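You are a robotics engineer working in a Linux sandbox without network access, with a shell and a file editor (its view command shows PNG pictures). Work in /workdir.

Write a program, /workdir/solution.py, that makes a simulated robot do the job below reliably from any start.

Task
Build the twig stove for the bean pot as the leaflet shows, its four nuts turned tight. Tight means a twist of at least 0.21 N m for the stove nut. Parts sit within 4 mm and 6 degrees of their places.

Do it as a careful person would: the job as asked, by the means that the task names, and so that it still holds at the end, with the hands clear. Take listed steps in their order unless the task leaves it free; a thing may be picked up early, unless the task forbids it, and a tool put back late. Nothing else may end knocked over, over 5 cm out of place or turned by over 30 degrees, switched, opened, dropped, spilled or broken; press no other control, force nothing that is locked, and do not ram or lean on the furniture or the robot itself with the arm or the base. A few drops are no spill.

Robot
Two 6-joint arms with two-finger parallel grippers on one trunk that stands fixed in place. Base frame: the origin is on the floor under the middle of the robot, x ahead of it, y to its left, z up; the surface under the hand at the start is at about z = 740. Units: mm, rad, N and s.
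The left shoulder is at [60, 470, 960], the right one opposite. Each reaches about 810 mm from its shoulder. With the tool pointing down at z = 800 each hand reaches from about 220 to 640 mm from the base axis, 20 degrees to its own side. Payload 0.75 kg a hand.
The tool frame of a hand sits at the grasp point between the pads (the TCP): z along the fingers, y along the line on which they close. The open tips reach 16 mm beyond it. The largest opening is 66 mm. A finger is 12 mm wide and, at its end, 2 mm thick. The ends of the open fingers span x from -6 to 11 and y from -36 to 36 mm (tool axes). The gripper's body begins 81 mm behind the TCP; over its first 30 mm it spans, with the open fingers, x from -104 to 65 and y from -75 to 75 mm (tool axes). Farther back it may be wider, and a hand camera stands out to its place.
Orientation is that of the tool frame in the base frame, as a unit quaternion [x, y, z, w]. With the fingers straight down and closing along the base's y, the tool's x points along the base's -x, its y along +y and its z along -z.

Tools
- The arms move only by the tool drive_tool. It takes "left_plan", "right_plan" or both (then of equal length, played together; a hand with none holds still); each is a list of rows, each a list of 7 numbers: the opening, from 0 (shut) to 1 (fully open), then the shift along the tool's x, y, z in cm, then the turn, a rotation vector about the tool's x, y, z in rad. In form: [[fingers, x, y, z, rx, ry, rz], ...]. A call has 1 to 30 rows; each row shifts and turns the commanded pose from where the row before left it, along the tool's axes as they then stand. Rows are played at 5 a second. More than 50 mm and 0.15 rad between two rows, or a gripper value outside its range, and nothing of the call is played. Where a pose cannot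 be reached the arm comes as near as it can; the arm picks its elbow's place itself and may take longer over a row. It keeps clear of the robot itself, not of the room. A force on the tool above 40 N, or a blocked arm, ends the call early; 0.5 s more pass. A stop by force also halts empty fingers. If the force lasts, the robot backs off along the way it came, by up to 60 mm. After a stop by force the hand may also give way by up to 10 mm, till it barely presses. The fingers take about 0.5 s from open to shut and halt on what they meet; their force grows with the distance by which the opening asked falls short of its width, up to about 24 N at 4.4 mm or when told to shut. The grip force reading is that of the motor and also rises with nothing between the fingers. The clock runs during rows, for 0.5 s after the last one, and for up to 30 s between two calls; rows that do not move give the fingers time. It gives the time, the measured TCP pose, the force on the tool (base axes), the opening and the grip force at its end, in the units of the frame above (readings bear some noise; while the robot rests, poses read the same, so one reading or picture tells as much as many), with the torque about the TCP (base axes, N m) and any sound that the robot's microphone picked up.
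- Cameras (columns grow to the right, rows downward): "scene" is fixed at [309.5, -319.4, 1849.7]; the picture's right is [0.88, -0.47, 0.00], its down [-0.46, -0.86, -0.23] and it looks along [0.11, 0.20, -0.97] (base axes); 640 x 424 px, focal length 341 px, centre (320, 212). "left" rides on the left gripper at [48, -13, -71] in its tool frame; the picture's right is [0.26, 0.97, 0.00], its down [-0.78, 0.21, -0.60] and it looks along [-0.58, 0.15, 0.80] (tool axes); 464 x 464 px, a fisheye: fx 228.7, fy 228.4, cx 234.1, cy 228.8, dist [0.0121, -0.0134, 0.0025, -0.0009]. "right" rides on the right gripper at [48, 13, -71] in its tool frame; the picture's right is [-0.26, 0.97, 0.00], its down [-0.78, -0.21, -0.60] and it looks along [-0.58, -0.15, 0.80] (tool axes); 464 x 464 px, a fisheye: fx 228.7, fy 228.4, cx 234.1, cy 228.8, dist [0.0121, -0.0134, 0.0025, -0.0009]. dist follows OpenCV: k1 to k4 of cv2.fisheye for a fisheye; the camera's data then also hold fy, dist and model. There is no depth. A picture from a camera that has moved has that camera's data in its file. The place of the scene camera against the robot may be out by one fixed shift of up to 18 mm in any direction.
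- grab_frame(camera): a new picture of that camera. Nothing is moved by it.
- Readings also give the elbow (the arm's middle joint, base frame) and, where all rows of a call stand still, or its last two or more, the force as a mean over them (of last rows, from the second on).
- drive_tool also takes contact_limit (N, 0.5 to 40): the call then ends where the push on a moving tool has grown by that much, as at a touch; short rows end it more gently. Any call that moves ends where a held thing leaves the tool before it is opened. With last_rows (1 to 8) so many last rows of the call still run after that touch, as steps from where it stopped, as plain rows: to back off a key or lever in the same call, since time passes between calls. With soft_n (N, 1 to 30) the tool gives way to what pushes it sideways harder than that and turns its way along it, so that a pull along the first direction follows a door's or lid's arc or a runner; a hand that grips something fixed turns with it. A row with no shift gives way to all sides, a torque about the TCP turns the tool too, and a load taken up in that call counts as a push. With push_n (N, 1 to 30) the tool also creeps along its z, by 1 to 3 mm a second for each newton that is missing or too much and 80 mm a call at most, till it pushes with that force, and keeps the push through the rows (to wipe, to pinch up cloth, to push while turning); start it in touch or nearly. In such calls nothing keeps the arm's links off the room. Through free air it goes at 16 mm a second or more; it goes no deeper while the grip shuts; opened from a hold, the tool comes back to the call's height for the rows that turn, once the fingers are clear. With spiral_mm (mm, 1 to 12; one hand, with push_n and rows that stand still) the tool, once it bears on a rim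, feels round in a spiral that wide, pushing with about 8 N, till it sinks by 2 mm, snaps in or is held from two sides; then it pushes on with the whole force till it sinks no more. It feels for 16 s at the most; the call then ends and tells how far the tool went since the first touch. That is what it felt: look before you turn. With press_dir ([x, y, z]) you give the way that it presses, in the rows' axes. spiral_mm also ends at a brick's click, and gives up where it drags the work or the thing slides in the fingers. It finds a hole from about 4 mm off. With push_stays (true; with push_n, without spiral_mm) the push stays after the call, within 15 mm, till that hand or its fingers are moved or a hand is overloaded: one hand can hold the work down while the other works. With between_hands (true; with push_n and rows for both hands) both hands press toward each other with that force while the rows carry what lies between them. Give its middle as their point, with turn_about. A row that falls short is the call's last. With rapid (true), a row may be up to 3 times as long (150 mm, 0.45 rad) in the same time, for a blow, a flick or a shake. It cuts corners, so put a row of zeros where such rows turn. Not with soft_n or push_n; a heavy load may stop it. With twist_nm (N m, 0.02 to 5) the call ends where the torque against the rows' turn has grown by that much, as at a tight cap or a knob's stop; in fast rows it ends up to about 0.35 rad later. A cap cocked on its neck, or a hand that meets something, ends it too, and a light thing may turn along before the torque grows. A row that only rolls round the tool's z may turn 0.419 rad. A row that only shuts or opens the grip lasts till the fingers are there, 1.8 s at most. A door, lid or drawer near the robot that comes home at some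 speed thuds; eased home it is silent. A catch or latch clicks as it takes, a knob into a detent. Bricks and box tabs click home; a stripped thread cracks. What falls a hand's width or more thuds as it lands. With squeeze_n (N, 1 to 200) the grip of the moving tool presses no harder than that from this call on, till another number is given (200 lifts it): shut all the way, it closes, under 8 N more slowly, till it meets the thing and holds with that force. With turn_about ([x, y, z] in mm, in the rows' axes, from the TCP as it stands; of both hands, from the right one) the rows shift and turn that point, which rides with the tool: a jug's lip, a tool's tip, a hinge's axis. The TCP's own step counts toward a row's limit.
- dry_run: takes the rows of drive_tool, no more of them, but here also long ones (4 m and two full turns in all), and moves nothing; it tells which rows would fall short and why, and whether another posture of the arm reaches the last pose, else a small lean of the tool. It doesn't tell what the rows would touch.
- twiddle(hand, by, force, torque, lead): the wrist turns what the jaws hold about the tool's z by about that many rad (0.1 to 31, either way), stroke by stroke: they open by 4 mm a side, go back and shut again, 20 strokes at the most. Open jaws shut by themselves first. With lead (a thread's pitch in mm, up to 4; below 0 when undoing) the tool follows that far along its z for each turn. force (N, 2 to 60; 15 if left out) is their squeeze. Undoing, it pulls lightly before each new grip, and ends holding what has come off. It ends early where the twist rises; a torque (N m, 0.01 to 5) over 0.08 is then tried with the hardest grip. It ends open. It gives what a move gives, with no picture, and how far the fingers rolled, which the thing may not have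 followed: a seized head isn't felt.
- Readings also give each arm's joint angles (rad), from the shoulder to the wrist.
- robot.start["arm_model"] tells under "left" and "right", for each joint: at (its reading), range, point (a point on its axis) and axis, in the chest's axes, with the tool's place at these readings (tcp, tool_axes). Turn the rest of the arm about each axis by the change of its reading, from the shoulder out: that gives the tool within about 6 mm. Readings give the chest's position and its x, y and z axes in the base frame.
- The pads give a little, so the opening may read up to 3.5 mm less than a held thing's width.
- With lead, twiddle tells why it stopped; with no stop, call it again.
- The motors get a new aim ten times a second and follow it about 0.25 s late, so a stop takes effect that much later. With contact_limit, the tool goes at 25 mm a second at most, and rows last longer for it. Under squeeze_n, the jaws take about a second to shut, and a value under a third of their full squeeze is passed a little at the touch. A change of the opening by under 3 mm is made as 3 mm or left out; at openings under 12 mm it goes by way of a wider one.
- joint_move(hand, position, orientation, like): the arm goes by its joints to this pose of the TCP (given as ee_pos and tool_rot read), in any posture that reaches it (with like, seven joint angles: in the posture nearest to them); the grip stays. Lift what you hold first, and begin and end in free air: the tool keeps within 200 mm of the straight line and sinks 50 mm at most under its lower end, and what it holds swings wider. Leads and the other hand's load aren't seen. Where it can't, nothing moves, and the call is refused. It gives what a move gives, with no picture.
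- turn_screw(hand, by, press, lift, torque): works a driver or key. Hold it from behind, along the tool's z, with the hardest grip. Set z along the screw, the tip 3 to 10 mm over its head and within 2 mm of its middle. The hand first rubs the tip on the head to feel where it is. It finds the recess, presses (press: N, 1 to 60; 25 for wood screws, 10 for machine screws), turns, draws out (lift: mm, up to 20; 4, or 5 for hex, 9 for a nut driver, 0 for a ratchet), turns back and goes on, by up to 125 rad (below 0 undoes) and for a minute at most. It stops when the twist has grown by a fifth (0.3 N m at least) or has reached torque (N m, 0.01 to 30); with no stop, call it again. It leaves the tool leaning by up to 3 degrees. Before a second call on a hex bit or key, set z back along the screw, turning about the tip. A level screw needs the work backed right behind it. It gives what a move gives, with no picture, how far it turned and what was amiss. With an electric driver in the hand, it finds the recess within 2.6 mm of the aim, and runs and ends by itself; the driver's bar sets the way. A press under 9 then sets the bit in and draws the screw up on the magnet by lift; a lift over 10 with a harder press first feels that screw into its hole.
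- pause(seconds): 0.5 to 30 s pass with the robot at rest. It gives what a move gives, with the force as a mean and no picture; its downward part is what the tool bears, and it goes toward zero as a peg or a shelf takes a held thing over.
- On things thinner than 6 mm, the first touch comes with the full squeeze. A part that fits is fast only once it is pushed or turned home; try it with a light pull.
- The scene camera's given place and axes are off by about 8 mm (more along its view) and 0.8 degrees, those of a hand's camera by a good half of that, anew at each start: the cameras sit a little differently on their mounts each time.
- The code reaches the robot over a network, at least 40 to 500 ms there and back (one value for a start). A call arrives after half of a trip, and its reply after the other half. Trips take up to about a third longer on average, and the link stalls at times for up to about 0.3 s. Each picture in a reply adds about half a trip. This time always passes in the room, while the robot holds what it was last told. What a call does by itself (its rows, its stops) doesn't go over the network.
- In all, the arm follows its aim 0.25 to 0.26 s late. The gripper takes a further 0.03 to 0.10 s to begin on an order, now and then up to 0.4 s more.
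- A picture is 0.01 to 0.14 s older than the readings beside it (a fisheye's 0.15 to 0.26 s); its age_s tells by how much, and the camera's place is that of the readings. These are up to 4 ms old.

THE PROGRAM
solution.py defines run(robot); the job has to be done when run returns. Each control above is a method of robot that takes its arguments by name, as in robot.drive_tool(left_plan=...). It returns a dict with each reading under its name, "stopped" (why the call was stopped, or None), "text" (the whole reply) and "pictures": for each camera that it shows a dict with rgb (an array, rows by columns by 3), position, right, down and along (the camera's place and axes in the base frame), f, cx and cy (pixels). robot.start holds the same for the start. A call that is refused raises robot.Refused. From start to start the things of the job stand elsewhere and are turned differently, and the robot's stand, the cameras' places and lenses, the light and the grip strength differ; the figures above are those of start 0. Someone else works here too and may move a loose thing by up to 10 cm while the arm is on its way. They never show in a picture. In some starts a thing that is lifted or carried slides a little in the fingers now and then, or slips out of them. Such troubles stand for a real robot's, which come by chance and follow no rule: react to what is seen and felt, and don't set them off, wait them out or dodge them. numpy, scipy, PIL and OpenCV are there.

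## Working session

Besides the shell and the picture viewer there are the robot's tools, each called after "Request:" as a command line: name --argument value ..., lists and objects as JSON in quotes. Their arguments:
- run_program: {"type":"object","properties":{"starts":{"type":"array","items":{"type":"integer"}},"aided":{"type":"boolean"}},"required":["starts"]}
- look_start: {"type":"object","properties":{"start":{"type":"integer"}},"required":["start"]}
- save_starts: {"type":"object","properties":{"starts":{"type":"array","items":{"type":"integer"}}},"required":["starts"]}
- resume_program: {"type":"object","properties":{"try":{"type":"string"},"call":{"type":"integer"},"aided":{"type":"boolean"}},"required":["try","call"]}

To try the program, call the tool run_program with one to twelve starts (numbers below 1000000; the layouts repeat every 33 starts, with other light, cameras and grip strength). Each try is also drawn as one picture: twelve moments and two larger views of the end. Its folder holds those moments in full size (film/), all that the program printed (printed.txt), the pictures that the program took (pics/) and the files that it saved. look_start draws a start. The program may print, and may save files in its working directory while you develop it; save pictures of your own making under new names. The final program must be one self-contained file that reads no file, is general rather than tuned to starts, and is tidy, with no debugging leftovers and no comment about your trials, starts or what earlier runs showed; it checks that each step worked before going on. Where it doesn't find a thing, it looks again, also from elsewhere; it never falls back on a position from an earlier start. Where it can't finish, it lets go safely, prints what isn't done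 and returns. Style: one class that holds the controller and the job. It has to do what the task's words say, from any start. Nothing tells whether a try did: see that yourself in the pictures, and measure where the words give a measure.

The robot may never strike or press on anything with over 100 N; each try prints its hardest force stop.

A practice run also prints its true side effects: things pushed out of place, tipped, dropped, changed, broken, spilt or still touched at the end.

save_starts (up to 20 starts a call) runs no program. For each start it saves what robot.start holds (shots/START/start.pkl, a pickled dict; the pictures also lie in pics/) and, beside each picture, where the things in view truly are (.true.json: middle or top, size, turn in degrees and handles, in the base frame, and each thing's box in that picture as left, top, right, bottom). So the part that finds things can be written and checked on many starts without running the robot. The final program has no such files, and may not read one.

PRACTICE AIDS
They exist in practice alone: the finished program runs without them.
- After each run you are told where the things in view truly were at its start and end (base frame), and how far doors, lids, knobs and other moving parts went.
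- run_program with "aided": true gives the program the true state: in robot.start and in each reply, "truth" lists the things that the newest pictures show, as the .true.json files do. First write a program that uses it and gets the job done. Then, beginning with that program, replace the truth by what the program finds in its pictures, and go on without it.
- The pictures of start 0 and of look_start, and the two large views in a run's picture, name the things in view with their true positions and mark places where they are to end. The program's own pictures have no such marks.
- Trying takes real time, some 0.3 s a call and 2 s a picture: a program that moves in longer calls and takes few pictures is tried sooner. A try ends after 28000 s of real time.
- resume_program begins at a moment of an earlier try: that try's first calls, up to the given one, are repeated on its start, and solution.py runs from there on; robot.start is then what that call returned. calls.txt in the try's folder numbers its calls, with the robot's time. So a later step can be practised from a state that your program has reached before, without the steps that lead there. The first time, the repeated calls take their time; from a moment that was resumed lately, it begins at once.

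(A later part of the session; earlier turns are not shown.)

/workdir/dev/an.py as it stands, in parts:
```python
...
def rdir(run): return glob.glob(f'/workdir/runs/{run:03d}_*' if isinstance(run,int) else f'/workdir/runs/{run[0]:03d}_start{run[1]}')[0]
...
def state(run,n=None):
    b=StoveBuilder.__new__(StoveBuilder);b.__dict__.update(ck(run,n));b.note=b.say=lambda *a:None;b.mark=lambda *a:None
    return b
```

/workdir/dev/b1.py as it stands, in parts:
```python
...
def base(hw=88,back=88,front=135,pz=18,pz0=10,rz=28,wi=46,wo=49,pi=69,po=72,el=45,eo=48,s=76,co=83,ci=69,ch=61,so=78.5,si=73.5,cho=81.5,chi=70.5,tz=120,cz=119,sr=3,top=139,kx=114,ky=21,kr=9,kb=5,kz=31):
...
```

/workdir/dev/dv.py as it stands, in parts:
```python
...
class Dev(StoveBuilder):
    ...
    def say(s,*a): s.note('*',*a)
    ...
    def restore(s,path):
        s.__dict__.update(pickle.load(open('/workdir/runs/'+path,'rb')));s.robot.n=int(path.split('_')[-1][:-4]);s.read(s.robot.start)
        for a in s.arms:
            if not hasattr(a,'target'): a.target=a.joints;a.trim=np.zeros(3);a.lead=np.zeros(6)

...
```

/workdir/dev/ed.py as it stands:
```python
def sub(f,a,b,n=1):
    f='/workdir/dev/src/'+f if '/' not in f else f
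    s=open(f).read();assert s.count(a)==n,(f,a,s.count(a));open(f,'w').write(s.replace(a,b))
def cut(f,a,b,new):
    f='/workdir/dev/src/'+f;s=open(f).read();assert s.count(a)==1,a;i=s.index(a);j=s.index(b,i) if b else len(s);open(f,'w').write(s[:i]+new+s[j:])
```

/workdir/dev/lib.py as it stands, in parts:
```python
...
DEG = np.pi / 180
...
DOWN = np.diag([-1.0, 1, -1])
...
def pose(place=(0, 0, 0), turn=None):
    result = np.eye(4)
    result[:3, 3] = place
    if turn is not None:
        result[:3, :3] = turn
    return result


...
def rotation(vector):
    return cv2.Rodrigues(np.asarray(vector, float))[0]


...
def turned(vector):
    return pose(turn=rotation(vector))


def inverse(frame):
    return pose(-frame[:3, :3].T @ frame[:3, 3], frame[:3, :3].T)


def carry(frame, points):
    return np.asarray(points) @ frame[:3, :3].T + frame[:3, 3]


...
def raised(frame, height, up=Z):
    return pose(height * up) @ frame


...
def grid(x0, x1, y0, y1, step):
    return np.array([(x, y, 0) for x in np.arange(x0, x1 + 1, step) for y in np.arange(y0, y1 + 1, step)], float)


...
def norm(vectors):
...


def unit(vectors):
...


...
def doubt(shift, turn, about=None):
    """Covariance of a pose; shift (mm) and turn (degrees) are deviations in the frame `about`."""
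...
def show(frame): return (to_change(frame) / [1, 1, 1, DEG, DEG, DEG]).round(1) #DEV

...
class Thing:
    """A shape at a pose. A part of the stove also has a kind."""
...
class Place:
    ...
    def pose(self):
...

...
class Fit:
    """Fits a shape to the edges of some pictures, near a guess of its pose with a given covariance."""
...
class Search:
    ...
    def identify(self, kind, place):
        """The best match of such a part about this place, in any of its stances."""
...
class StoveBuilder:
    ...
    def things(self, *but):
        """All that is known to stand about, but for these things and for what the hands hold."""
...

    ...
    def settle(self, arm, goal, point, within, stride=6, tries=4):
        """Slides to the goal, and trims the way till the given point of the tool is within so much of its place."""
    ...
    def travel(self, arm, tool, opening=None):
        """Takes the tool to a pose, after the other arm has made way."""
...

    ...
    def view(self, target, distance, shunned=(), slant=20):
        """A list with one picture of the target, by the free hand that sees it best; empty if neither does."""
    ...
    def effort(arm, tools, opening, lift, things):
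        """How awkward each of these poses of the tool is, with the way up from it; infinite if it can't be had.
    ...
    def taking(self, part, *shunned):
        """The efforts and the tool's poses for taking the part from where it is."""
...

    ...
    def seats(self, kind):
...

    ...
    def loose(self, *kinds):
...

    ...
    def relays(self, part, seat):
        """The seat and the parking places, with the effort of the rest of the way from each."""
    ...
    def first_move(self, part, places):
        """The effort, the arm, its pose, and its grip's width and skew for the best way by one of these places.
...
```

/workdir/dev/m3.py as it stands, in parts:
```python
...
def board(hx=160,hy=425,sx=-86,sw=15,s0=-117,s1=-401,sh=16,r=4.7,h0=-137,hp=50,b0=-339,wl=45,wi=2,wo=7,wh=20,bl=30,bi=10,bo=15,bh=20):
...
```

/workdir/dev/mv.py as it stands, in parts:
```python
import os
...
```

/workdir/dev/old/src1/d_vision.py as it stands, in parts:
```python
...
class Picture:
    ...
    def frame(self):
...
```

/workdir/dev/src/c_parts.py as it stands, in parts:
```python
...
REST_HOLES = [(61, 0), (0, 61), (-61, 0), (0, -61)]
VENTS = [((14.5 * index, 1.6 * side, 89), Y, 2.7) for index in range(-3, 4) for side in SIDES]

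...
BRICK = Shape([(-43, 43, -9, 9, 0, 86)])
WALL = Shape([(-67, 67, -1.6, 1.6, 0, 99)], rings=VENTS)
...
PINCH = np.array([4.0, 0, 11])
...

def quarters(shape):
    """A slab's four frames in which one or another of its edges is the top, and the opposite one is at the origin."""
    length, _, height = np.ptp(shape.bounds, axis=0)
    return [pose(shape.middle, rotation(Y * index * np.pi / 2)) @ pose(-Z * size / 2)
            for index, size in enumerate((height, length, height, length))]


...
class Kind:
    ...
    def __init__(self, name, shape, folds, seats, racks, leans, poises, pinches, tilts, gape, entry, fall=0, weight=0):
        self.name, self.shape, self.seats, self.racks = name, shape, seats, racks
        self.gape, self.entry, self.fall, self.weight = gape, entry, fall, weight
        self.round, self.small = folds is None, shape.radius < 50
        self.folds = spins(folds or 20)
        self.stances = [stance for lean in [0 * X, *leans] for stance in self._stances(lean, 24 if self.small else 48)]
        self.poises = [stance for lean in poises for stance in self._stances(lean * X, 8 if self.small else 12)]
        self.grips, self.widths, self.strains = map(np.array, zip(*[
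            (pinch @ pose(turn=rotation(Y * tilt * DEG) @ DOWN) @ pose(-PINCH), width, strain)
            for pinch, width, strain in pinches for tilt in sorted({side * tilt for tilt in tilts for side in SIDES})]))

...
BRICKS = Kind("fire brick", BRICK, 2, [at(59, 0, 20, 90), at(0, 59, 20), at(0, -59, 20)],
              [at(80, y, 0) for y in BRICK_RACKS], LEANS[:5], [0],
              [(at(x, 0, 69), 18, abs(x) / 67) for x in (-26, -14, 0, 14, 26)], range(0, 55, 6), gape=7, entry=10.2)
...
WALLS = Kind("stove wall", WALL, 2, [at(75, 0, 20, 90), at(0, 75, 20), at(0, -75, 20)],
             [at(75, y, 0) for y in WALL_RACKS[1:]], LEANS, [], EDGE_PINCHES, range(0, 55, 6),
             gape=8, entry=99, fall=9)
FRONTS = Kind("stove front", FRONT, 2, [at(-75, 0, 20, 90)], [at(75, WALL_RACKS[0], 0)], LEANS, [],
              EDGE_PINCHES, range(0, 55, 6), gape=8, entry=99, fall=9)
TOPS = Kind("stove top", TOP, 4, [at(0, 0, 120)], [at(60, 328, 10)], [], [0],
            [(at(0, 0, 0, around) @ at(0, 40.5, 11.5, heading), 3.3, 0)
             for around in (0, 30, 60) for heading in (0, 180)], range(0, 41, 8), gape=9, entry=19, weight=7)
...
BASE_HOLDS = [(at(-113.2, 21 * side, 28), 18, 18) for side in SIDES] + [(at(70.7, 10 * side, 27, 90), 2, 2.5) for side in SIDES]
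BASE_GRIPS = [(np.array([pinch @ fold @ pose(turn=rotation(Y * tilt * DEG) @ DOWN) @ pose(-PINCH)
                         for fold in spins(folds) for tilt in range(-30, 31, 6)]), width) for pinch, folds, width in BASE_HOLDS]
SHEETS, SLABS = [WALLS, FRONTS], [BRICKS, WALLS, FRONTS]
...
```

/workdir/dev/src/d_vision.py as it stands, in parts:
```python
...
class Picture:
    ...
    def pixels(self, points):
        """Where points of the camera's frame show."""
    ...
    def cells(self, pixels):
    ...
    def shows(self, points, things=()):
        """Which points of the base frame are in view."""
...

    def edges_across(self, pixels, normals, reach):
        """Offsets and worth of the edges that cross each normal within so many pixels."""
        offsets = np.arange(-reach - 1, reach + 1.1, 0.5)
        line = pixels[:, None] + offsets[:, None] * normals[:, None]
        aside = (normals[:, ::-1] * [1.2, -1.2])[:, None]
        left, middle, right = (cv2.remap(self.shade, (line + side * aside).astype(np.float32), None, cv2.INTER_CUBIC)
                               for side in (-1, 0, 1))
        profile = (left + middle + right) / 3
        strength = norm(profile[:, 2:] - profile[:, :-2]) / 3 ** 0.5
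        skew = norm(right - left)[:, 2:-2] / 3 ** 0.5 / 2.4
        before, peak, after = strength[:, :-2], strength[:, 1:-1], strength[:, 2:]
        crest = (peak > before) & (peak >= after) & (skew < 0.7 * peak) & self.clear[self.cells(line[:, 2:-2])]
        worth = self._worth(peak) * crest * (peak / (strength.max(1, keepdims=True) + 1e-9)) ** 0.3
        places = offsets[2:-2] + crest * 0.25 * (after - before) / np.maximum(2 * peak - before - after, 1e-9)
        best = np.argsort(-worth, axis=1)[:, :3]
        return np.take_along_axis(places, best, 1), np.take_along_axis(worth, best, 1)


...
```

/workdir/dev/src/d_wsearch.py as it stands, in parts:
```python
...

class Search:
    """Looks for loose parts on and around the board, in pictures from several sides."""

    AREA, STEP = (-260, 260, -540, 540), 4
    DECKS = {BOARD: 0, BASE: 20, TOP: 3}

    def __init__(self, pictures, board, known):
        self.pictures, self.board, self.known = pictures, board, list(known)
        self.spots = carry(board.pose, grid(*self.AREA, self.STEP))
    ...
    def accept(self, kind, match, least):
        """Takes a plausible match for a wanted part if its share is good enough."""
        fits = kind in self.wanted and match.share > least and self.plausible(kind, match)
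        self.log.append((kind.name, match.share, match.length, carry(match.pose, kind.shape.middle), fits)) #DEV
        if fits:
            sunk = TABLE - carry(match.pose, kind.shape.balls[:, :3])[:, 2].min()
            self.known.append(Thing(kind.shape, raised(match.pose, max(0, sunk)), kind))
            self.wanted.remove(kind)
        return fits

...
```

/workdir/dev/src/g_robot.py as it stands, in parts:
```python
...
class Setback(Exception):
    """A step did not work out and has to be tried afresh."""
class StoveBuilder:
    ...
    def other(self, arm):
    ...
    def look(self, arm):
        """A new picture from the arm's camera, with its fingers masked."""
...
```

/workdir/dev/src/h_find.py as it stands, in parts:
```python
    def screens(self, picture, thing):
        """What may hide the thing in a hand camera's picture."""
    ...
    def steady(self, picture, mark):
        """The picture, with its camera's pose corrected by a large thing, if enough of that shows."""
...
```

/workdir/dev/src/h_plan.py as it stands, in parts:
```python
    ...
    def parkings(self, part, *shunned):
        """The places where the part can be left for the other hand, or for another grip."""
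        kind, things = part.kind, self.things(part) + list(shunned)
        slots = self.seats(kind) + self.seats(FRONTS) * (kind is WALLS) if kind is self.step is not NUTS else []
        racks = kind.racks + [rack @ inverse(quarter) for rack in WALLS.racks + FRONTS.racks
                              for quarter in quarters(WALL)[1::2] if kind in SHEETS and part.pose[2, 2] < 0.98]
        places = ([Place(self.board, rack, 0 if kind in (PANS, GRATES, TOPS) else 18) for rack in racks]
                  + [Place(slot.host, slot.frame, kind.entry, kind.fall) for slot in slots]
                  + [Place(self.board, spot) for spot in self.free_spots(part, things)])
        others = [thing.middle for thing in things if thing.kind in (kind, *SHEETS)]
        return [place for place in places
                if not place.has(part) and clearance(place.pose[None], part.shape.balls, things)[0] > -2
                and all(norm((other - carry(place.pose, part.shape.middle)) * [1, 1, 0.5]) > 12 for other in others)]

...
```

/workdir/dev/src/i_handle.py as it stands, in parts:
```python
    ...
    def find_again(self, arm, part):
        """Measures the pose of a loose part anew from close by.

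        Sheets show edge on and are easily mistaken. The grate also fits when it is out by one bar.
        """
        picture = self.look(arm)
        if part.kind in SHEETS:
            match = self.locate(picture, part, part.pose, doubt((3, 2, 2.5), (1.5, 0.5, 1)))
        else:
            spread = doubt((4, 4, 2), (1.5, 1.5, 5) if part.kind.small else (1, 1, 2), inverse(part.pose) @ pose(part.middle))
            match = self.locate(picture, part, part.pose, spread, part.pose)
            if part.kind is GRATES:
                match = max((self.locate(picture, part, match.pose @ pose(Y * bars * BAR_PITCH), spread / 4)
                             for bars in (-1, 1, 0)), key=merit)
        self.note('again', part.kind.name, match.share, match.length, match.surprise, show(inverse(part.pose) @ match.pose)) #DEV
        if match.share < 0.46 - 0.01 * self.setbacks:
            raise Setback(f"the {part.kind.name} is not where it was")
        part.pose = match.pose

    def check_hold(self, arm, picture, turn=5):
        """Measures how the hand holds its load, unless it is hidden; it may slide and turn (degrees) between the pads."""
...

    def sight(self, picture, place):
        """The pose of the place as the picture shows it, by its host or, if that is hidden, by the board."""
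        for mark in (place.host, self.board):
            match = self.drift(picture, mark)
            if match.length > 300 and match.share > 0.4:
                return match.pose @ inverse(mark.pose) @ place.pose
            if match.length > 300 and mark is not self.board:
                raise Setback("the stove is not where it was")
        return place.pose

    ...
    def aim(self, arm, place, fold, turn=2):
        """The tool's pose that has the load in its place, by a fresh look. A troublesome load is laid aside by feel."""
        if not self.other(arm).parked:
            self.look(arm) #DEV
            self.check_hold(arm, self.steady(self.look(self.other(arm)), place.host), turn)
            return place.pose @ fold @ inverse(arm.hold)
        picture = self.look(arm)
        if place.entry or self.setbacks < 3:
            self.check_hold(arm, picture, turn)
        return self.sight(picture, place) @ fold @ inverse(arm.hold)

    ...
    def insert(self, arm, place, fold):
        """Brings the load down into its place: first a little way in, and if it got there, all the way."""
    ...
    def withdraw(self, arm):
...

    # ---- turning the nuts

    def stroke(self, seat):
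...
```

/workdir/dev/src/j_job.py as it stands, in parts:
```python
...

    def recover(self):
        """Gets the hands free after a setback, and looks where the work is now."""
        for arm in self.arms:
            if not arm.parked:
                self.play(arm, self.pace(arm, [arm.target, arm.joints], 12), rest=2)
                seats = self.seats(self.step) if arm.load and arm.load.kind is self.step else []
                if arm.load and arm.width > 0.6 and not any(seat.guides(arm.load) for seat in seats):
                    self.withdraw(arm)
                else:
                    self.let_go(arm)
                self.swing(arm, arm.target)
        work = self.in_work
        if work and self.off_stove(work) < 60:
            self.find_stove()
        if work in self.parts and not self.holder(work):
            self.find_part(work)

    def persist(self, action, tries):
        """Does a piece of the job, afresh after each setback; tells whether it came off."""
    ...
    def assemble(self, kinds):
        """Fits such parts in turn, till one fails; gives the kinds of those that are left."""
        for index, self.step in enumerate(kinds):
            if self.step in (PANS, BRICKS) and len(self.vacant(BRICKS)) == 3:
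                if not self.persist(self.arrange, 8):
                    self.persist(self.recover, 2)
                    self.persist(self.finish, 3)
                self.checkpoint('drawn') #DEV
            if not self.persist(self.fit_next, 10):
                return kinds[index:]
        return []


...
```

View /workdir/view/a.png

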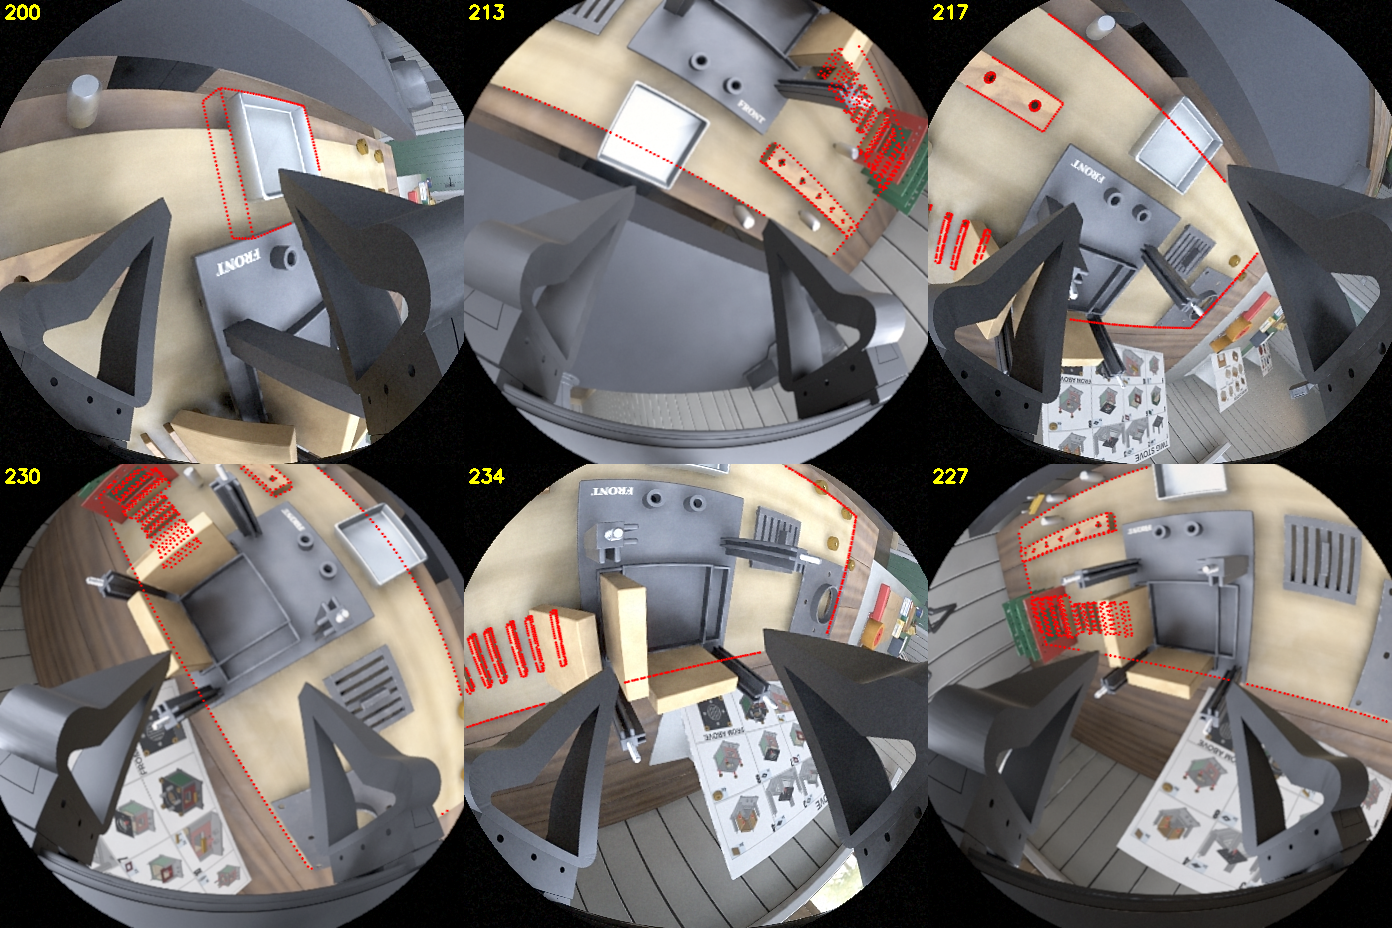

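```bash
cd /workdir/dev; cat > /tmp/e.py <<'E'
from ed import sub, cut
sub('d_vision.py','''    def edges_across(self''','''    def vents(self, frame, things):
        """A list with one number: how plainly a sheet at this pose has its vents. Empty if they would not show."""
        row = np.outer(VENT_PITCH / 2 * np.arange(-7, 8), X) + VENT_HEIGHT * Z
        shown, sight = self.shows(carry(frame, row[1::2]), things), self.eye - carry(frame, row[7])
        if shown.sum() < 3 or abs(unit(sight) @ frame[:3, 1]) < norm(sight) / 900:
            return []
        rows = (grid(-3, 3, -4, 4, 1) @ np.array([X, Z, Y]))[:, None] + row
        shades = self.shade[self.cells(self.pixels(carry(inverse(self.frame) @ frame, rows)))]
        left, vent, right = shades[:, :-1:2], shades[:, 1::2], shades[:, 2::2]
        return [np.median((norm(vent - (left + right) / 2) - norm(left - right))[:, shown], 1).max()]

    def edges_across(self''')
sub('c_parts.py','''VENTS = [((14.5 * index, 1.6 * side, 89), Y, 2.7)''','''VENT_PITCH, VENT_HEIGHT = 14.5, 89
VENTS = [((VENT_PITCH * index, 1.6 * side, VENT_HEIGHT), Y, 2.7)''')
sub('d_wsearch.py','''class Search:''','''def right_way_up(pictures, kind, frame, others):
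    """Of a slab's poses with the same outline as this one, the most upright, unless the vents tell otherwise."""
    def score(each):
        seen = [value for picture in pictures if kind in SHEETS for value in picture.vents(each, others)]
        return max(seen, default=0.1) + 0.1 * each[2, 2] + 0.03 * (each is frame)

    turns = quarters(kind.shape)[2:3] if kind in SHEETS else quarters(kind.shape)[1:] if kind is BRICKS else []
    return max([frame] + [frame @ turn for turn in turns], key=score)


class Search:''')
sub('d_wsearch.py','''            self.known.append(Thing(kind.shape, raised(match.pose, max(0, sunk)), kind))''','''            frame = right_way_up(self.pictures, kind, match.pose, self.known)
            self.known.append(Thing(kind.shape, raised(frame, max(0, sunk)), kind))''')
sub('h_find.py','''            part.pose = match.pose
        else:''','''            part.pose = right_way_up(pictures, kind, match.pose, others)
        else:''')
sub('i_handle.py','''            self.check_hold(arm, self.steady(self.look(self.other(arm)), place.host), turn)
''','''            picture = self.steady(self.look(self.other(arm)), place.host)
            self.check_hold(arm, picture, turn)
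            self.check_vents(arm, picture)
''')
sub('i_handle.py','''    def sight(self''','''    def check_vents(self, arm, picture):
        """Checks that the sheet in this hand has its vents at the edge that is taken for its top."""
        part = arm.load
        seen = right_way_up([picture], part.kind, part.pose, self.screens(picture, part))
        if seen is not part.pose:
            part.pose, arm.hold, arm.grip = seen, inverse(arm.tool) @ seen, inverse(seen) @ part.pose @ arm.grip
            raise Setback(f"the {part.kind.name} is upside down")

    def sight(self''')
sub('h_plan.py','quarters(WALL)[1::2] if kind','quarters(WALL)[1:] if kind')
sub('c_parts.py','''             gape=8, entry=99, fall=9)
FRONTS''','''             gape=8, entry=99, fall=13)
FRONTS''')
sub('c_parts.py','gape=8, entry=99, fall=9)','gape=8, entry=99, fall=7)')
E
python - < /tmp/e.py; sh build.sh; cat src/g_robot.py | sed -n 1,265p
```

```text
# --------------------------------------------------------------------------------- the robot

VIEW_TURNS = np.array([rotation(lean * DEG * spin[:3, 0]) @ roll[:3, :3] @ DOWN
                       for lean, count in ((0, 1), (15, 8), (30, 8)) for spin in spins(count) for roll in spins(18)])
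SURVEY = {"left": [(20, 30), (-60, 0), (80, 150), (60, 380), (-100, 420), (-140, 260), (-140, 90)],
          "right": [(20, -30), (-70, 0), (150, -130), (165, -290), (110, -430), (-80, -440), (-20, -260),
                    (-150, -300), (-150, -100)]}
RELAY_EFFORT = 3.0
TIGHT = 0.21


class Setback(Exception):
    """A step did not work out and has to be tried afresh."""


class StoveBuilder:
    """The robot's controller and the job."""

    def __init__(self, robot):
        self.robot = robot
        self.left, self.right = self.arms = Arm("left"), Arm("right")
        self.fixtures = [Thing(TABLE_TOP, pose()), Thing(STAND, pose())]
        self.board = self.base = None
        self.parts = []
        self.step = self.in_work = None
        self.setbacks = 0
        self.random = np.random.default_rng(0)
        self.read(robot.start)
        for arm in self.arms:
            if "pictures" not in robot.start or arm.side not in robot.start["pictures"]: break #DEV
            self.find_mount(arm)

    def things(self, *but):
        """All that is known to stand about, but for these things and for what the hands hold."""
        left_out = [*but, self.left.load, self.right.load]
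        return [thing for thing in self.fixtures + self.parts if thing not in left_out]

    def other(self, arm):
        return self.left if arm is self.right else self.right

    # ---- moving

    def read(self, reply):
        for arm in self.arms:
            arm.read(reply)
        return reply

    def swing(self, arm, joints):
        """Moves by the joints, after which the arm's command is known exactly."""
        arm.command, = arm.commands([joints])
        tool = arm.links(arm.command)[-1]
        self.read(self.robot.joint_move(
            hand=arm.side, position=tool[:3, 3].tolist(), orientation=Rotation.from_matrix(tool[:3, :3]).as_quat().tolist(),
            like=np.insert(arm.command * arm.signs, 2, 0).tolist()))

    def play(self, arm, path, rest=0, **options):
        """Takes the joints along a path, one point of it a row, and adds `rest` rows that stand still.

        Tells whether the move was ended by a twist that the options set as its limit.
        """
        whole = [arm.command]
        for command in arm.commands(list(path) + [path[-1]] * rest):
            size = norm(arm.row(whole[-1], command).reshape(2, 3) / [[4.8], [0.145]]).max()
            whole += list(np.linspace(whole[-1], command, 2 + int(size / (3 if "rapid" in options else 1)))[1:])
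        for first in range(0, len(whole) - 1, 30):
            commands = whole[first:first + 31]
            rows = [[float(arm.opening / 66), *arm.row(*pair).tolist()] for pair in zip(commands, commands[1:])]
            reply = self.robot.drive_tool(**{f"{arm.side}_plan": rows}, **options)
            arm.command = commands[-1]
            self.read(reply)
            if reply["stopped"] or "out of reach" in reply["text"]:
                arm.target, arm.command = arm.joints, arm.joints + arm.sag(arm.joints) + arm.lead
                if "torque grew" in reply["text"]:
                    return True
                raise Setback(reply["stopped"] or "a pose was out of reach")
        return False

    @staticmethod
    def pace(arm, corners, stride):
        """Joint readings along a path with these corners, up to `stride` mm apart, with gentle ends."""
        fine = np.vstack([np.linspace(a, b, 8, endpoint=False) for a, b in zip(corners, corners[1:])] + [corners[-1]])
        tools = np.array([arm.links(joints)[-1] for joints in fine])
        shifts = norm(np.diff(tools[:, :3, 3], axis=0))
        turns = norm(np.diff(tools[:, :3, :3], axis=0).reshape(-1, 9)) / 2 ** 0.5
        lengths = np.r_[0, np.cumsum(np.max([shifts, 350 * turns, 200 * np.abs(np.diff(fine, axis=0)).max(1)], 0) + 1e-9)]
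        count = int(np.ceil(lengths[-1] / stride))
        steps = np.r_[0.3, 0.7, np.ones(count - 1), 0.7, 0.3] if count > 1 else np.ones(1)
        marks = np.cumsum(steps) / steps.sum() * lengths[-1]
        return np.array([np.interp(marks, lengths, column) for column in fine.T]).T

    def slide(self, arm, goal, stride=12, rest=0, **options):
        """Moves the tool along a straight line."""
        corners = arm.solve(between(arm.tool_at(arm.target), arm.leaned(pose(arm.trim) @ goal), np.linspace(0, 1, 6)))
        if (arm.leeway(corners[1:]) < -0.08).any():
            raise Setback("a straight move would leave the arm's reach")
        self.play(arm, self.pace(arm, corners, stride), rest, **options)

    def settle(self, arm, goal, point, within, stride=6, tries=4):
        """Slides to the goal, and trims the way till the given point of the tool is within so much of its place."""
        for count in range(tries):
            self.slide(arm, goal, stride)
            miss = carry(goal, point) - carry(arm.tool, point)
            self.note('settle', miss) #DEV
            if miss[2] < -4 and arm.force[2] > 18:
                raise Setback("the hand has met something")
            if norm(miss / within) < 1:
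                break
            arm.trim = np.clip(arm.trim + 0.6 * miss, -9, 9)

    def set_fingers(self, arm, opening):
        arm.opening = opening
        self.play(arm, [arm.target])

    def route(self, arm, goal, things):
        """The legs up, across and down of the lowest clear way to these joint readings; it may bend toward the robot."""
        balls = arm.balls()
        lowest = min(arm.tool[2, 3], arm.tool_at(goal)[2, 3])
        ways = itertools.product(np.arange(lowest, max(lowest + 1, 1100), 20), (0, 60, 130))
        ends = arm.tools_at([arm.rise(joints, 1000)[-1] for joints in (arm.target, goal)])
        room = min(14, clearance(ends, balls, things).min() - 2)
        for height, detour in sorted(ways, key=sum):
            up, down = arm.rise(arm.target, height), arm.rise(goal, height)[::-1]
            midway = (up[-1] + down[0]) / 2
            if detour:
                midway = np.clip(arm.solve(pose(-detour * X) @ arm.tool_at(midway)), arm.LOW + 0.04, arm.HIGH - 0.04)
            across = [up[-1], midway, down[0]]
            if clearance(arm.tools_at(self.pace(arm, across, 15)), balls, things).min() > room:
                return up, across, down
        raise Setback("there is no clear way for the hand")

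    def fly(self, arm, tool, opening=None, rest=1):
        """Takes the tool to a pose over the top of everything."""
        other = self.other(arm)
        arm.opening = arm.opening if opening is None else opening
        legs = self.route(arm, arm.solve(arm.leaned(tool)), self.things() + ([] if other.parked else other.bulk()))
        path = np.vstack([self.pace(arm, leg, stride) for leg, stride in zip(legs, (30, 42, 25)) if len(leg) > 1])
        arm.parked = False
        self.play(arm, path, rest)
        arm.trim = np.clip(0.5 * (arm.tool_at(arm.target) - arm.tool)[:3, 3], -5, 5)

    def travel(self, arm, tool, opening=None):
        """Takes the tool to a pose, after the other arm has made way."""
        self.park(self.other(arm))
        self.swing(arm, arm.target)
        self.fly(arm, tool, opening)

    def park(self, arm):
        if not arm.parked:
            self.fly(arm, arm.home, rest=0)
            arm.parked = True

    # ---- seeing

    def grab(self, camera):
        return Picture(self.robot.grab_frame(camera=camera)["pictures"][camera])

    def look(self, arm):
        """A new picture from the arm's camera, with its fingers masked."""
        picture = self.grab(arm.side)
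        picture.arm, picture.joints, picture.frame = arm, arm.joints, arm.tool @ arm.mount
        for piece in Hand(arm.width).pieces():
            picture.clear &= ~picture.patch(carry(inverse(arm.mount), piece))
        self.keep(picture) #DEV
        return picture

    def viewpoint(self, arm, target, distance, slant, screens, obstacles, shunned, floor, face=0 * X):
        """The cost and the tool's pose of the best view of the target, at about this distance and slant.

        The view is to be from another side than the shunned points, and along the normal of the face, if there is one.
        """
        turns = np.tile(VIEW_TURNS, (4, 1, 1))
        stretch = np.repeat([1, 1.25, 1.6, 2.2], len(VIEW_TURNS))
        sights = turns @ arm.mount[:3, :3] @ unit(Z - 0.38 * Y)
        eyes = target - distance * stretch[:, None] * sights
        tools = poses(eyes - turns @ arm.mount[:3, 3], turns)
        joints = arm.solve(tools)
        costs = (4 * stretch + 4 * np.abs(np.arccos(-sights[:, 2]) - slant) + 0.4 * norm(joints - arm.joints)
                 + 10 * screened(eyes, target, screens) + self.random.random(len(eyes)) - 12 * np.abs(sights @ face))
        for point in shunned:
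            costs += 4 * np.exp(-(norm(sights - unit(target - point)) / 0.5) ** 2)
        order = np.argsort(costs)
        order = order[(arm.leeway(joints[order]) > 0.1) & (tools[order, 2, 3] > floor)]
        for some in np.array_split(order, len(order) // 40 + 1):
            free = some[clearance(tools[some], arm.balls(), obstacles) > 24]
            if len(free):
                return costs[free[0]], tools[free[0]]
        return np.inf, None

    def find_mount(self, arm):
        """Learns where the camera sits from how it shows the open fingers."""
        picture = Picture(self.robot.start["pictures"][arm.side])
        picture.frame = pose()
        match = Fit([picture], Hand(arm.width), inverse(arm.mount), doubt(4.5, 0.3, arm.mount)).best(8)
        arm.mount = inverse(match.pose)

    def overview(self):
        """Finds the board and the base roughly with the scene camera; the arms move if they hide them."""
        for waist in (0.0, 0.5, 0.9, 0.25):
            for arm in self.arms[::-1]:
                self.swing(arm, arm.solve(arm.home) + waist * arm.sign * np.eye(6)[0])
            scene, robot = self.grab("scene"), self.fixtures + self.left.bulk() + self.right.bulk()
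            stances = [pose(Z * BOARD_TOP, rotation(Z * angle * DEG)) for angle in range(-10, 11, 2)]
            guesses = scan([scene], LAID_BOARD, stances, grid(280, 620, -300, 200, 6), most=300)[:3]
            board = max((Fit([scene], LAID_BOARD, guess, doubt(5, (0.3, 0.3, 1.5)), robot[1:]).best()
                         for _, guess in guesses), key=merit)
            guesses = scan([scene], BASE, spins(72), carry(board.pose, grid(-130, 200, -200, 200, 6)), most=200)[:6]
            base = max((Fit([scene], BASE, guess, doubt(4, (1, 1, 3)), robot[1:]).best(2)
                        for _, guess in guesses), key=merit)
            in_view = base.length * norm(scene.eye - base.pose[:3, 3]) / scene.focal[0]
            self.note('overview', board.share, base.share, in_view) #DEV
            if min(board.share, base.share) > 0.5 and in_view > 1500:
                level = upright(board.pose, BOARD_TOP)
                self.board = Thing(BOARD, level)
                self.base = Thing(BASE, upright(level @ inverse(board.pose) @ base.pose, BOARD_TOP))
                return
        raise Setback("the board and the base were not found")

    def survey(self):
        """Pictures of all of the board and of the table around it."""
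        pictures = []
        for arm in self.arms:
            taken = []
            for x, y in SURVEY[arm.side]:
                target = carry(self.board.pose, (x, y, 15))
                _, tool = self.viewpoint(arm, target, 255, 15 * DEG, [], self.things(), [each.eye for each in taken], 940)
                if tool is not None:
                    self.travel(arm, tool, 66)
                    taken.append(self.look(arm))
            self.park(arm)
            pictures += taken
        return pictures

    def calibrate(self, pictures):
        """Learns the arms' errors, and the poses of the base and the board."""
        marks = [self.base, self.board, Thing(TOP, self.board.pose @ pose((60, 328, 10)))]
        spreads = [doubt(4, (1.5, 2, 1)), doubt(0.4, 0.1), doubt((3, 3, 0.4), (0.1, 0.1, 1))]
        calibration = Calibration(self.arms, marks, spreads, doubt((15, 15, 0), (0, 0, 1), self.board.pose))

        def seek(picture, mark):
            return picture, mark, calibration.seek(picture, mark, marks + [Thing(RACKED, self.board.pose)])

        for arm in self.arms:
            own = [picture for picture in pictures if picture.arm is arm]
            first = max((seek(picture, self.base) for picture in own[:3]), key=lambda sighting: sighting[2].merit)
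            calibration.learn(*first)
            for picture, mark in itertools.product(own, marks):
                if (picture, mark) != first[:2]:
                    calibration.learn(*seek(picture, mark))
        for picture in pictures:
            picture.frame = picture.arm.tool_at(picture.joints) @ picture.arm.mount
        self.say('calibrated', len(calibration.misses), np.sort(calibration.misses)[-3:].astype(int)) #DEV

    def get_bearings(self):
        """Learns where the cameras, the arms and all things of the job are."""
        self.fixtures, self.parts = self.fixtures[:2], []
        self.overview()
        leaflet = Thing(LEAFLET, self.board.pose @ pose((-15, -15, 0)))
        aside = min(self.board.pose[1, 3], -18)
        self.right.elbow_room = 20 - aside
        self.fixtures += [self.board, self.base, leaflet, Thing(WALL_AND_SILL, pose(Y * aside))]
        pictures = self.survey()
        self.checkpoint('surveyed') #DEV
        self.calibrate(pictures)
        leaflet.pose = self.board.pose
        self.search([kind for kind in STEPS for _ in kind.seats], pictures, 2)
```

```bash
cd /workdir/dev; cat > /tmp/e.py <<'E'
from ed import sub, cut
sub('i_handle.py','''    # ---- turning the nuts
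''','''    def nudge(self, part, point, way):
        """Pushes at the part with shut fingers, from this point on by this way."""
        starts = (pose(point) @ spins(24)[:, None] @ [leaning(tilt) for tilt in range(-40, 41, 10)]).reshape(-1, 4, 4)
        efforts = np.array([self.effort(arm, starts.copy(), 0, 40, self.things(part))
                            + self.effort(arm, pose(way) @ starts, 0, 40, self.things(part)) for arm in self.arms])
        side, best = np.unravel_index(efforts.argmin(), efforts.shape)
        self.say('nudge', efforts.min(), side) #DEV
        if np.isinf(efforts.min()):
            raise Setback(f"no hand can push the {part.kind.name}")
        arm, tool = self.arms[side], starts[best]
        self.travel(arm, raised(tool, 30), 0)
        self.settle(arm, tool, PINCH, (3, 3, 2))
        self.settle(arm, pose(way) @ tool, PINCH, (3, 3, 3), stride=4)
        self.withdraw(arm)

    # ---- turning the nuts
''')
sub('c_parts.py','''def quarters(shape):''','''def leaning(tilt):
    """The pose of the tool that pinches the origin from above, leaning by so many degrees about its y axis."""
    return pose(turn=rotation(Y * tilt * DEG) @ DOWN) @ pose(-PINCH)


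def quarters(shape):''')
sub('c_parts.py','pinch @ pose(turn=rotation(Y * tilt * DEG) @ DOWN) @ pose(-PINCH), width','pinch @ leaning(tilt), width')
sub('c_parts.py','''BASE_GRIPS = [(np.array([pinch @ fold @ pose(turn=rotation(Y * tilt * DEG) @ DOWN) @ pose(-PINCH)
                         for fold in spins(folds) for tilt in range(-30, 31, 6)]), width) for pinch, folds, width in BASE_HOLDS]''','''BASE_GRIPS = [(np.array([pinch @ fold @ leaning(tilt) for fold in spins(folds) for tilt in range(-30, 31, 6)]), width)
              for pinch, folds, width in BASE_HOLDS]''')
sub('j_job.py','''    def recover(self):''','''    def right_bricks(self):
        """Looks into the stove before it is closed, and pushes back a brick that has come to lean inward."""
        pictures = [self.steady(picture, self.base) for picture in self.view(carry(self.base.pose, 90 * Z), 190, (), 8)]
        for brick in [part for part in self.parts if part.kind is BRICKS]:
            outward = unit((brick.pose - self.base.pose)[:3, 3] * [1, 1, 0])
            tipped = brick.pose @ turned(18 * DEG * np.cross(outward, Z) @ brick.pose[:3, :3])
            plumb, askew = (Fit(pictures, BRICK, guess, doubt(1.5, (2, 0.5, 0.5)), self.things(brick)).best()
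                            for guess in (brick.pose, tipped))
            self.say('brick', plumb.share, plumb.length, askew.share, askew.length, np.arcsin(-askew.pose[:3, 2] @ outward) / DEG) #DEV
            if askew.share > max(plumb.share + 0.08, 0.6) and askew.pose[:3, 2] @ outward < -0.15:
                self.nudge(brick, carry(self.base.pose, 102 * Z), 35 * outward)
                raise Setback("a fire brick leaned inward")

    def recover(self):''')
sub('j_job.py','''            if not self.persist(self.fit_next, 10):
''','''            if self.step is TOPS and not self.persist(self.right_bricks, 5):
                print("Not sure to be upright: a fire brick.")
            if not self.persist(self.fit_next, 10):
''')
E
python - < /tmp/e.py; sh build.sh; grep -n "CHECKPOINT fitted" ../runs/058_start111/log.txt | head -10; cat pk.py
cat > ../solution.py <<'E'
import sys,time
sys.path.insert(0,'/workdir/dev')
from dv import *
def run(robot):
    b=Dev(robot); b.restore('058_start111/ck_CK.pkl')
    for br in [p for p in b.parts if p.kind is BRICKS]:
        out=unit((br.pose-b.base.pose)[:3,3]*[1,1,0])
        if abs(out@b.base.pose[:3,1])>.5:
            try: b.nudge(br,carry(b.base.pose,102*Z)+88*out,-42*out)
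            except Setback as e: print(e)
    print(b.persist(b.right_bricks,5))
    print([k.name for k in b.assemble([WALLS]*3+[FRONTS])])
    print(b.persist(b.right_bricks,5))
E
```

```text
35:[61 127] CHECKPOINT fitted ash pan
65:[87 169] CHECKPOINT fitted fire grate
96:[112 205] CHECKPOINT fitted fire brick
124:[136 246] CHECKPOINT fitted fire brick
156:[162 285] CHECKPOINT fitted fire brick
196:[197 335] CHECKPOINT fitted stove wall
235:[231 382] CHECKPOINT fitted stove wall
281:[267 439] CHECKPOINT fitted stove wall
324:[301 484] CHECKPOINT fitted stove front
361:[328 526] CHECKPOINT fitted stove top
"""pickle shapes and kinds by name, so that checkpoints survive edits"""
import copyreg,lib
def named(n): return getattr(lib,n)
def red(o):
    for k,v in vars(lib).items():
        if v is o: return named,(k,)
    return object.__reduce_ex__(o,2)
copyreg.pickle(lib.Shape,red);copyreg.pickle(lib.Kind,red)
```

```bash
cd /workdir; sed -i 's/ck_CK/ck_162/' solution.py; cat solution.py | head -6
```

```text
import sys,time
sys.path.insert(0,'/workdir/dev')
from dv import *
def run(robot):
    b=Dev(robot); b.restore('058_start111/ck_162.pkl')
    for br in [p for p in b.parts if p.kind is BRICKS]:
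```

Request:
resume_program --try "058_start111" --call 162

```text
start 111: the program ran to its end; ended at 674 s after 234 calls; force stops 0; side effects: none; picture: runs/062_start111/film.png
truly, at the start (base frame, mm): stove base middle [417.0, -53.0, 821.0], turned -89.0 degrees; ash pan middle [472.0, 113.0, 763.0], turned -89.0 degrees; fire grate middle [368.0, 128.0, 766.0], turned -177.0 degrees; fire brick middle [463.0, -182.0, 795.0], turned 1.0 degrees; fire brick middle [464.0, -230.0, 795.0], turned 1.0 degrees; fire brick middle [465.0, -278.0, 795.0], turned 1.0 degrees; stove wall middle [463.0, -445.0, 801.0], turned 1.0 degrees; stove wall middle [462.0, -405.0, 801.0], turned 1.0 degrees; stove wall middle [461.0, -365.0, 801.0], turned 1.0 degrees; stove front middle [461.0, -325.0, 801.0], turned 1.0 degrees; stove top middle [434.0, 275.0, 771.0], turned -89.0 degrees; pot rest middle [346.0, -311.0, 774.0], turned 37.0 degrees; pot rest middle [239.0, -317.0, 774.0], turned 16.0 degrees; pot rest middle [234.0, -88.0, 774.0], turned 144.0 degrees; pot rest middle [236.0, -256.0, 774.0], turned -37.0 degrees; twig bar middle [251.0, -530.0, 746.0], turned 17.0 degrees
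truly, at the end (base frame, mm): stove base middle [417.0, -53.0, 821.0], turned -89.0 degrees; ash pan middle [440.0, -53.0, 783.0], turned 1.0 degrees; fire grate middle [441.0, -52.0, 801.0], turned -89.0 degrees; fire brick middle [441.0, 7.0, 815.0], turned 1.0 degrees; fire brick middle [499.0, -51.0, 815.0], turned 91.0 degrees; fire brick middle [442.0, -112.0, 815.0], turned 1.0 degrees; stove wall middle [515.0, -52.0, 821.0], turned -89.0 degrees; stove wall middle [441.0, -128.0, 821.0], turned 1.0 degrees; stove wall middle [439.0, 22.0, 821.0], turned -179.0 degrees; stove front middle [366.0, -55.0, 821.0], turned -89.0 degrees; stove top middle [434.0, 275.0, 771.0], turned -89.0 degrees; pot rest middle [346.0, -311.0, 774.0], turned 37.0 degrees; pot rest middle [239.0, -317.0, 774.0], turned 16.0 degrees; pot rest middle [234.0, -88.0, 774.0], turned 144.0 degrees; pot rest middle [236.0, -256.0, 774.0], turned -37.0 degrees; twig bar middle [251.0, -530.0, 746.0], turned 17.0 degrees
Setback: a fire brick leaned inward
Setback: a fire brick leaned inward
True
Setback: stopped in row 6 (right hand): the held thing left the tool; the commanded pose is now the measured one
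[]
True
```

```bash
cd /workdir; grep -E "\* |SETBACK" runs/062_start111/log.txt | cut -c1-170
```

```text
[162 285] * nudge 0.24 0
[168 306] * nudge 0.0 1
[178 328] * brick 0.4 314.01 0.97 379.85 18.34
[178 328] * nudge 0.07 1
[183 340] SETBACK a fire brick leaned inward
[190 349] * brick 0.89 317.89 0.47 312.06 19.18
[190 349] * brick 0.9 276.38 0.57 259.21 12.58
[190 349] * brick 0.45 225.42 0.71 328.73 18.88
[190 349] * nudge 0.06 1
[195 363] SETBACK a fire brick leaned inward
[202 373] * brick 0.9 321.14 0.58 396.62 20.5
[202 373] * brick 0.91 254.03 0.58 291.4 9.31
[202 373] * brick 0.89 303.47 0.56 288.26 24.97
[202 373] * move stove wall 0.78 right 1 
[212 393] * watch -2.18 [ 23. 203. 301.]
[241 418] * inserted stove wall 0 15.15 2.87
[244 422] * seated stove wall 0.9 0.37 [ 0.1 -0.5  0.5  0.  -0.1 -0.1]
[244 422] * move stove wall 1.88 right 1 
[256 445] SETBACK stopped in row 6 (right hand): the held thing left the tool; the commanded pose is now the measured one
[266 462] * found stove wall 0.18 1669.43 [-8.3  8.7  4.5  2.   1.9  4.8]
[266 462] * search 0 [] []
[266 462] * move stove wall 2.44 right 1 
[277 495] * watch -2.02 [ 81. 134. 267.]
[303 519] * inserted stove wall 0 14.56 2.68
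[306 524] * seated stove wall 0.9 3.32 [ 0.5 -0.1  2.1 -0.5 -0.1 -0.2]
[306 524] * move stove wall 5.98 right 15 ('skew', -20, np.float64(0.0))
[320 577] * watch -2.6 [-30. 200. 304.]
[350 610] * inserted stove wall 0 13.24 2.2
[353 613] * seated stove wall 0.9 0.69 [-0.   0.9  0.5 -0.1  0.  -0.2]
[353 613] * move stove front 0.02 right 1 
[365 642] * watch -1.04 [101. 168. 309.]
[389 663] * inserted stove front 0 12.61 2.48
[392 667] * seated stove front 0.91 1.19 [-0.5 -0.2  1.2 -0.1 -0.2 -0.1]
[396 674] * brick 0.93 317.91 0.47 319.91 20.49
[396 674] * brick 0.96 285.48 0.63 258.49 12.83
[396 674] * brick 0.96 231.16 0.51 287.49 23.95
```

```bash
cd /workdir/dev; cat q18.py; cat > /tmp/e.py <<'E'
from an import *
r=(58,107)
print([l for l in open(rdir(r)+'/log.txt') if 'twig' in l][:12])
b=state(r,799);bar=b.loose(BARS)[0];print(bar.middle)
b.step=BARS
ps=[b.steady(look(r,n,b.arms),b.board) for n in (806,808)]
s=Search(ps,b.board,b.things(bar))
m=s.identify(BARS,np.array([204.,-340,752]));print(m.share,carry(m.pose,BAR.middle),m.pose[:3,:3])
bar.pose=m.pose
seat=b.seats(BARS)[0]
print(b.taking(bar)[0].min(), b.first_move(bar,[seat])[0], b.first_move(bar,b.relays(bar,seat))[::3])
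E
timeout 300 python - < /tmp/e.py
```

```text
from an import *
from multiprocessing import Pool
def load(r):
    b,_=survey(r,0);b.parts=pickle.load(open('/tmp/parts%d.pkl'%r[1],'rb'))
    for p in b.parts: p.kind=next(k for k in STEPS if k.name==p.kind.name);p.shape=p.kind.shape;p.fitted=False
    b.in_work=None
    return b
def one(r):
    b=load(r);t0=time.time();o=['%d'%r[1]]
    def move(part,places):
        c,a,t,w=b.first_move(part,places);L='Y' if part.kind is BARS else part.kind.name.split()[1][0].upper()
        if np.isinf(c): o.append('%s!!(%.0f)'%(L,b.taking(part)[0].min()));raise Setback()
        hold=inverse(t)@part.pose
        a.load,a.hold,a.width=part,hold,w
        try: p,_=b.best_place(a,places)
        except Setback: o.append(L+'?!');raise
        finally: a.load=None
        part.pose=p.pose;o.append('%s%s%.0f%s%s'%(L,a.side[0],c,'~'*(len(places)>1),'^'*bool(p.fall>part.kind.fall*(p.entry>0))))
        if part.kind is TOPS: o[-1]+='[%.0f %.2f %.2f]'%(np.arccos(-t[2,2])/DEG,a.overload(a.solve(t),7,(t@hold)[:3,3]),min(a.overload(a.solve(p.pose@f@inverse(hold)),7,p.pose[:3,3]) for f in TOPS.folds))
    b.move=move;b.tighten=lambda n,s:o.append('t%d'%len(b.stroke(s)[1]));b.checkpoint=lambda *a:None
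    def drag(arm,tool,way,width):
        b.shift_stove(b.dragged(carry(inverse(b.base.pose)@tool,PINCH),way/10,10)[-1]@inverse(b.base.pose));o.append('DRAG%s%s>%s%s'%(arm.side[0],way[:2].round(),show(b.base.pose)[[0,1,5]].round(),b.remoteness(b.base.pose).round()))
    b.drag=drag
    for b.step in STEPS:
        if b.step in (PANS,BRICKS):
            try: b.arrange()
            except Setback: o.append('ARR!')
        while b.loose(b.step):
            try: b.fit_next()
            except Setback:
                p,s=b.next_pair(b.loose(b.step),b.vacant(b.step));p.pose=s.pose;p.fitted=True;o.append('XX')
    return ' '.join(x for x in o if x[2:].strip('~') not in list('01234567') or x[0]=='t' and int(x[1:])<8)+' %ds'%(time.time()-t0)
if __name__=='__main__':
    for o in Pool(2).imap(one,[x for x in surveys() if (len(sys.argv)<2 or x[1] in map(int,sys.argv[1:])) and x[1]!=63]): print(o,flush=True)
['[799 1469] * move twig bar 5.7 right 43\n', '[801 1479] again twig bar 0.62 182.0 8.87 [  3.   24.4  -0.1   4.   -8.  -11.7]\n', '[801 1479] SETBACK the twig bar has moved\n', '[808 1489] * found twig bar 0.0 0.0 [0. 0. 0. 0. 0. 0.]\n', "[808 1489] * search 0 ['twig bar'] [[204.0, -338.0, 753.0], [204.0, -338.0, 753.0]]\n", "[817 1515] * search 1 ['twig bar'] [[204.0, -338.0, 753.0], [204.0, -338.0, 753.0]]\n", '[829 1546] * move twig bar 0.91 left 1\n', '[831 1558] again twig bar 0.35 342.02 5.49 [-2.1 -4.8  1.1 -0.5  2.8  1.6]\n', '[831 1558] SETBACK the twig bar is not where it was\n', '[838 1569] * found twig bar 0.0 0.0 [0. 0. 0. 0. 0. 0.]\n', '[838 1569] * move twig bar 2.01 left 1\n', '[840 1577] again twig bar 0.4 384.02 11.45 [ 2.  21.  -6.5 -5.3 -2.8 -1.7]\n']
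[ 221.43 -325.33  763.91]
0.8006951766012591 [ 204.44 -338.04  753.39] [[ 0.51 -0.32 -0.8 ]
 [-0.86 -0.19 -0.47]
 [-0.    0.93 -0.37]]
inf inf [np.float64(inf), np.float64(11.8)]
```

```bash
cd /workdir/dev; cat > /tmp/e.py <<'E'
from an import *
r=(58,107)
b=state(r,799);bar=b.loose(BARS)[0]
b.step=BARS
ps=[b.steady(look(r,n,b.arms),b.board) for n in (806,808)]
s=Search(ps,b.board,b.things(bar))
m=s.identify(BARS,np.array([204.,-340,752]));bar.pose=m.pose
print(carry(b.board.pose,(-160,-290,0)),carry(bar.pose,[(-29,0,30),(0,0,30),(29,0,30),(21,0,0),(-21,0,0)]))
arm=b.right;res=[]
for x in (-20,-10,0,10,20):
  for ang in range(0,360,15):
    for gape in (6,10):
      tools=np.array([bar.pose@at(x,0,30)@turned(ang*DEG*X)@at(0,0,0,h)@leaning(t) for h in (0,180) for t in range(-70,71,10)])
      e=b.effort(arm,tools,13+2*gape,25,b.things(bar))
      if np.isfinite(e.min()): res.append((round(e.min(),1),x,ang,gape,e.argmin()%15*10-70))
for x in sorted(res)[:25]: print(x)
E
timeout 300 python - < /tmp/e.py; python v.py 58:107 -806 -808
```

```text
[ 225.21 -303.56  751.51] [[ 180.18 -318.68  749.09]
 [ 194.95 -343.64  749.04]
 [ 209.72 -368.6   748.98]
 [ 229.67 -347.52  760.01]
 [ 208.28 -311.38  760.09]]
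(np.float64(9.2), 10, 225, 6, np.int64(10))
```

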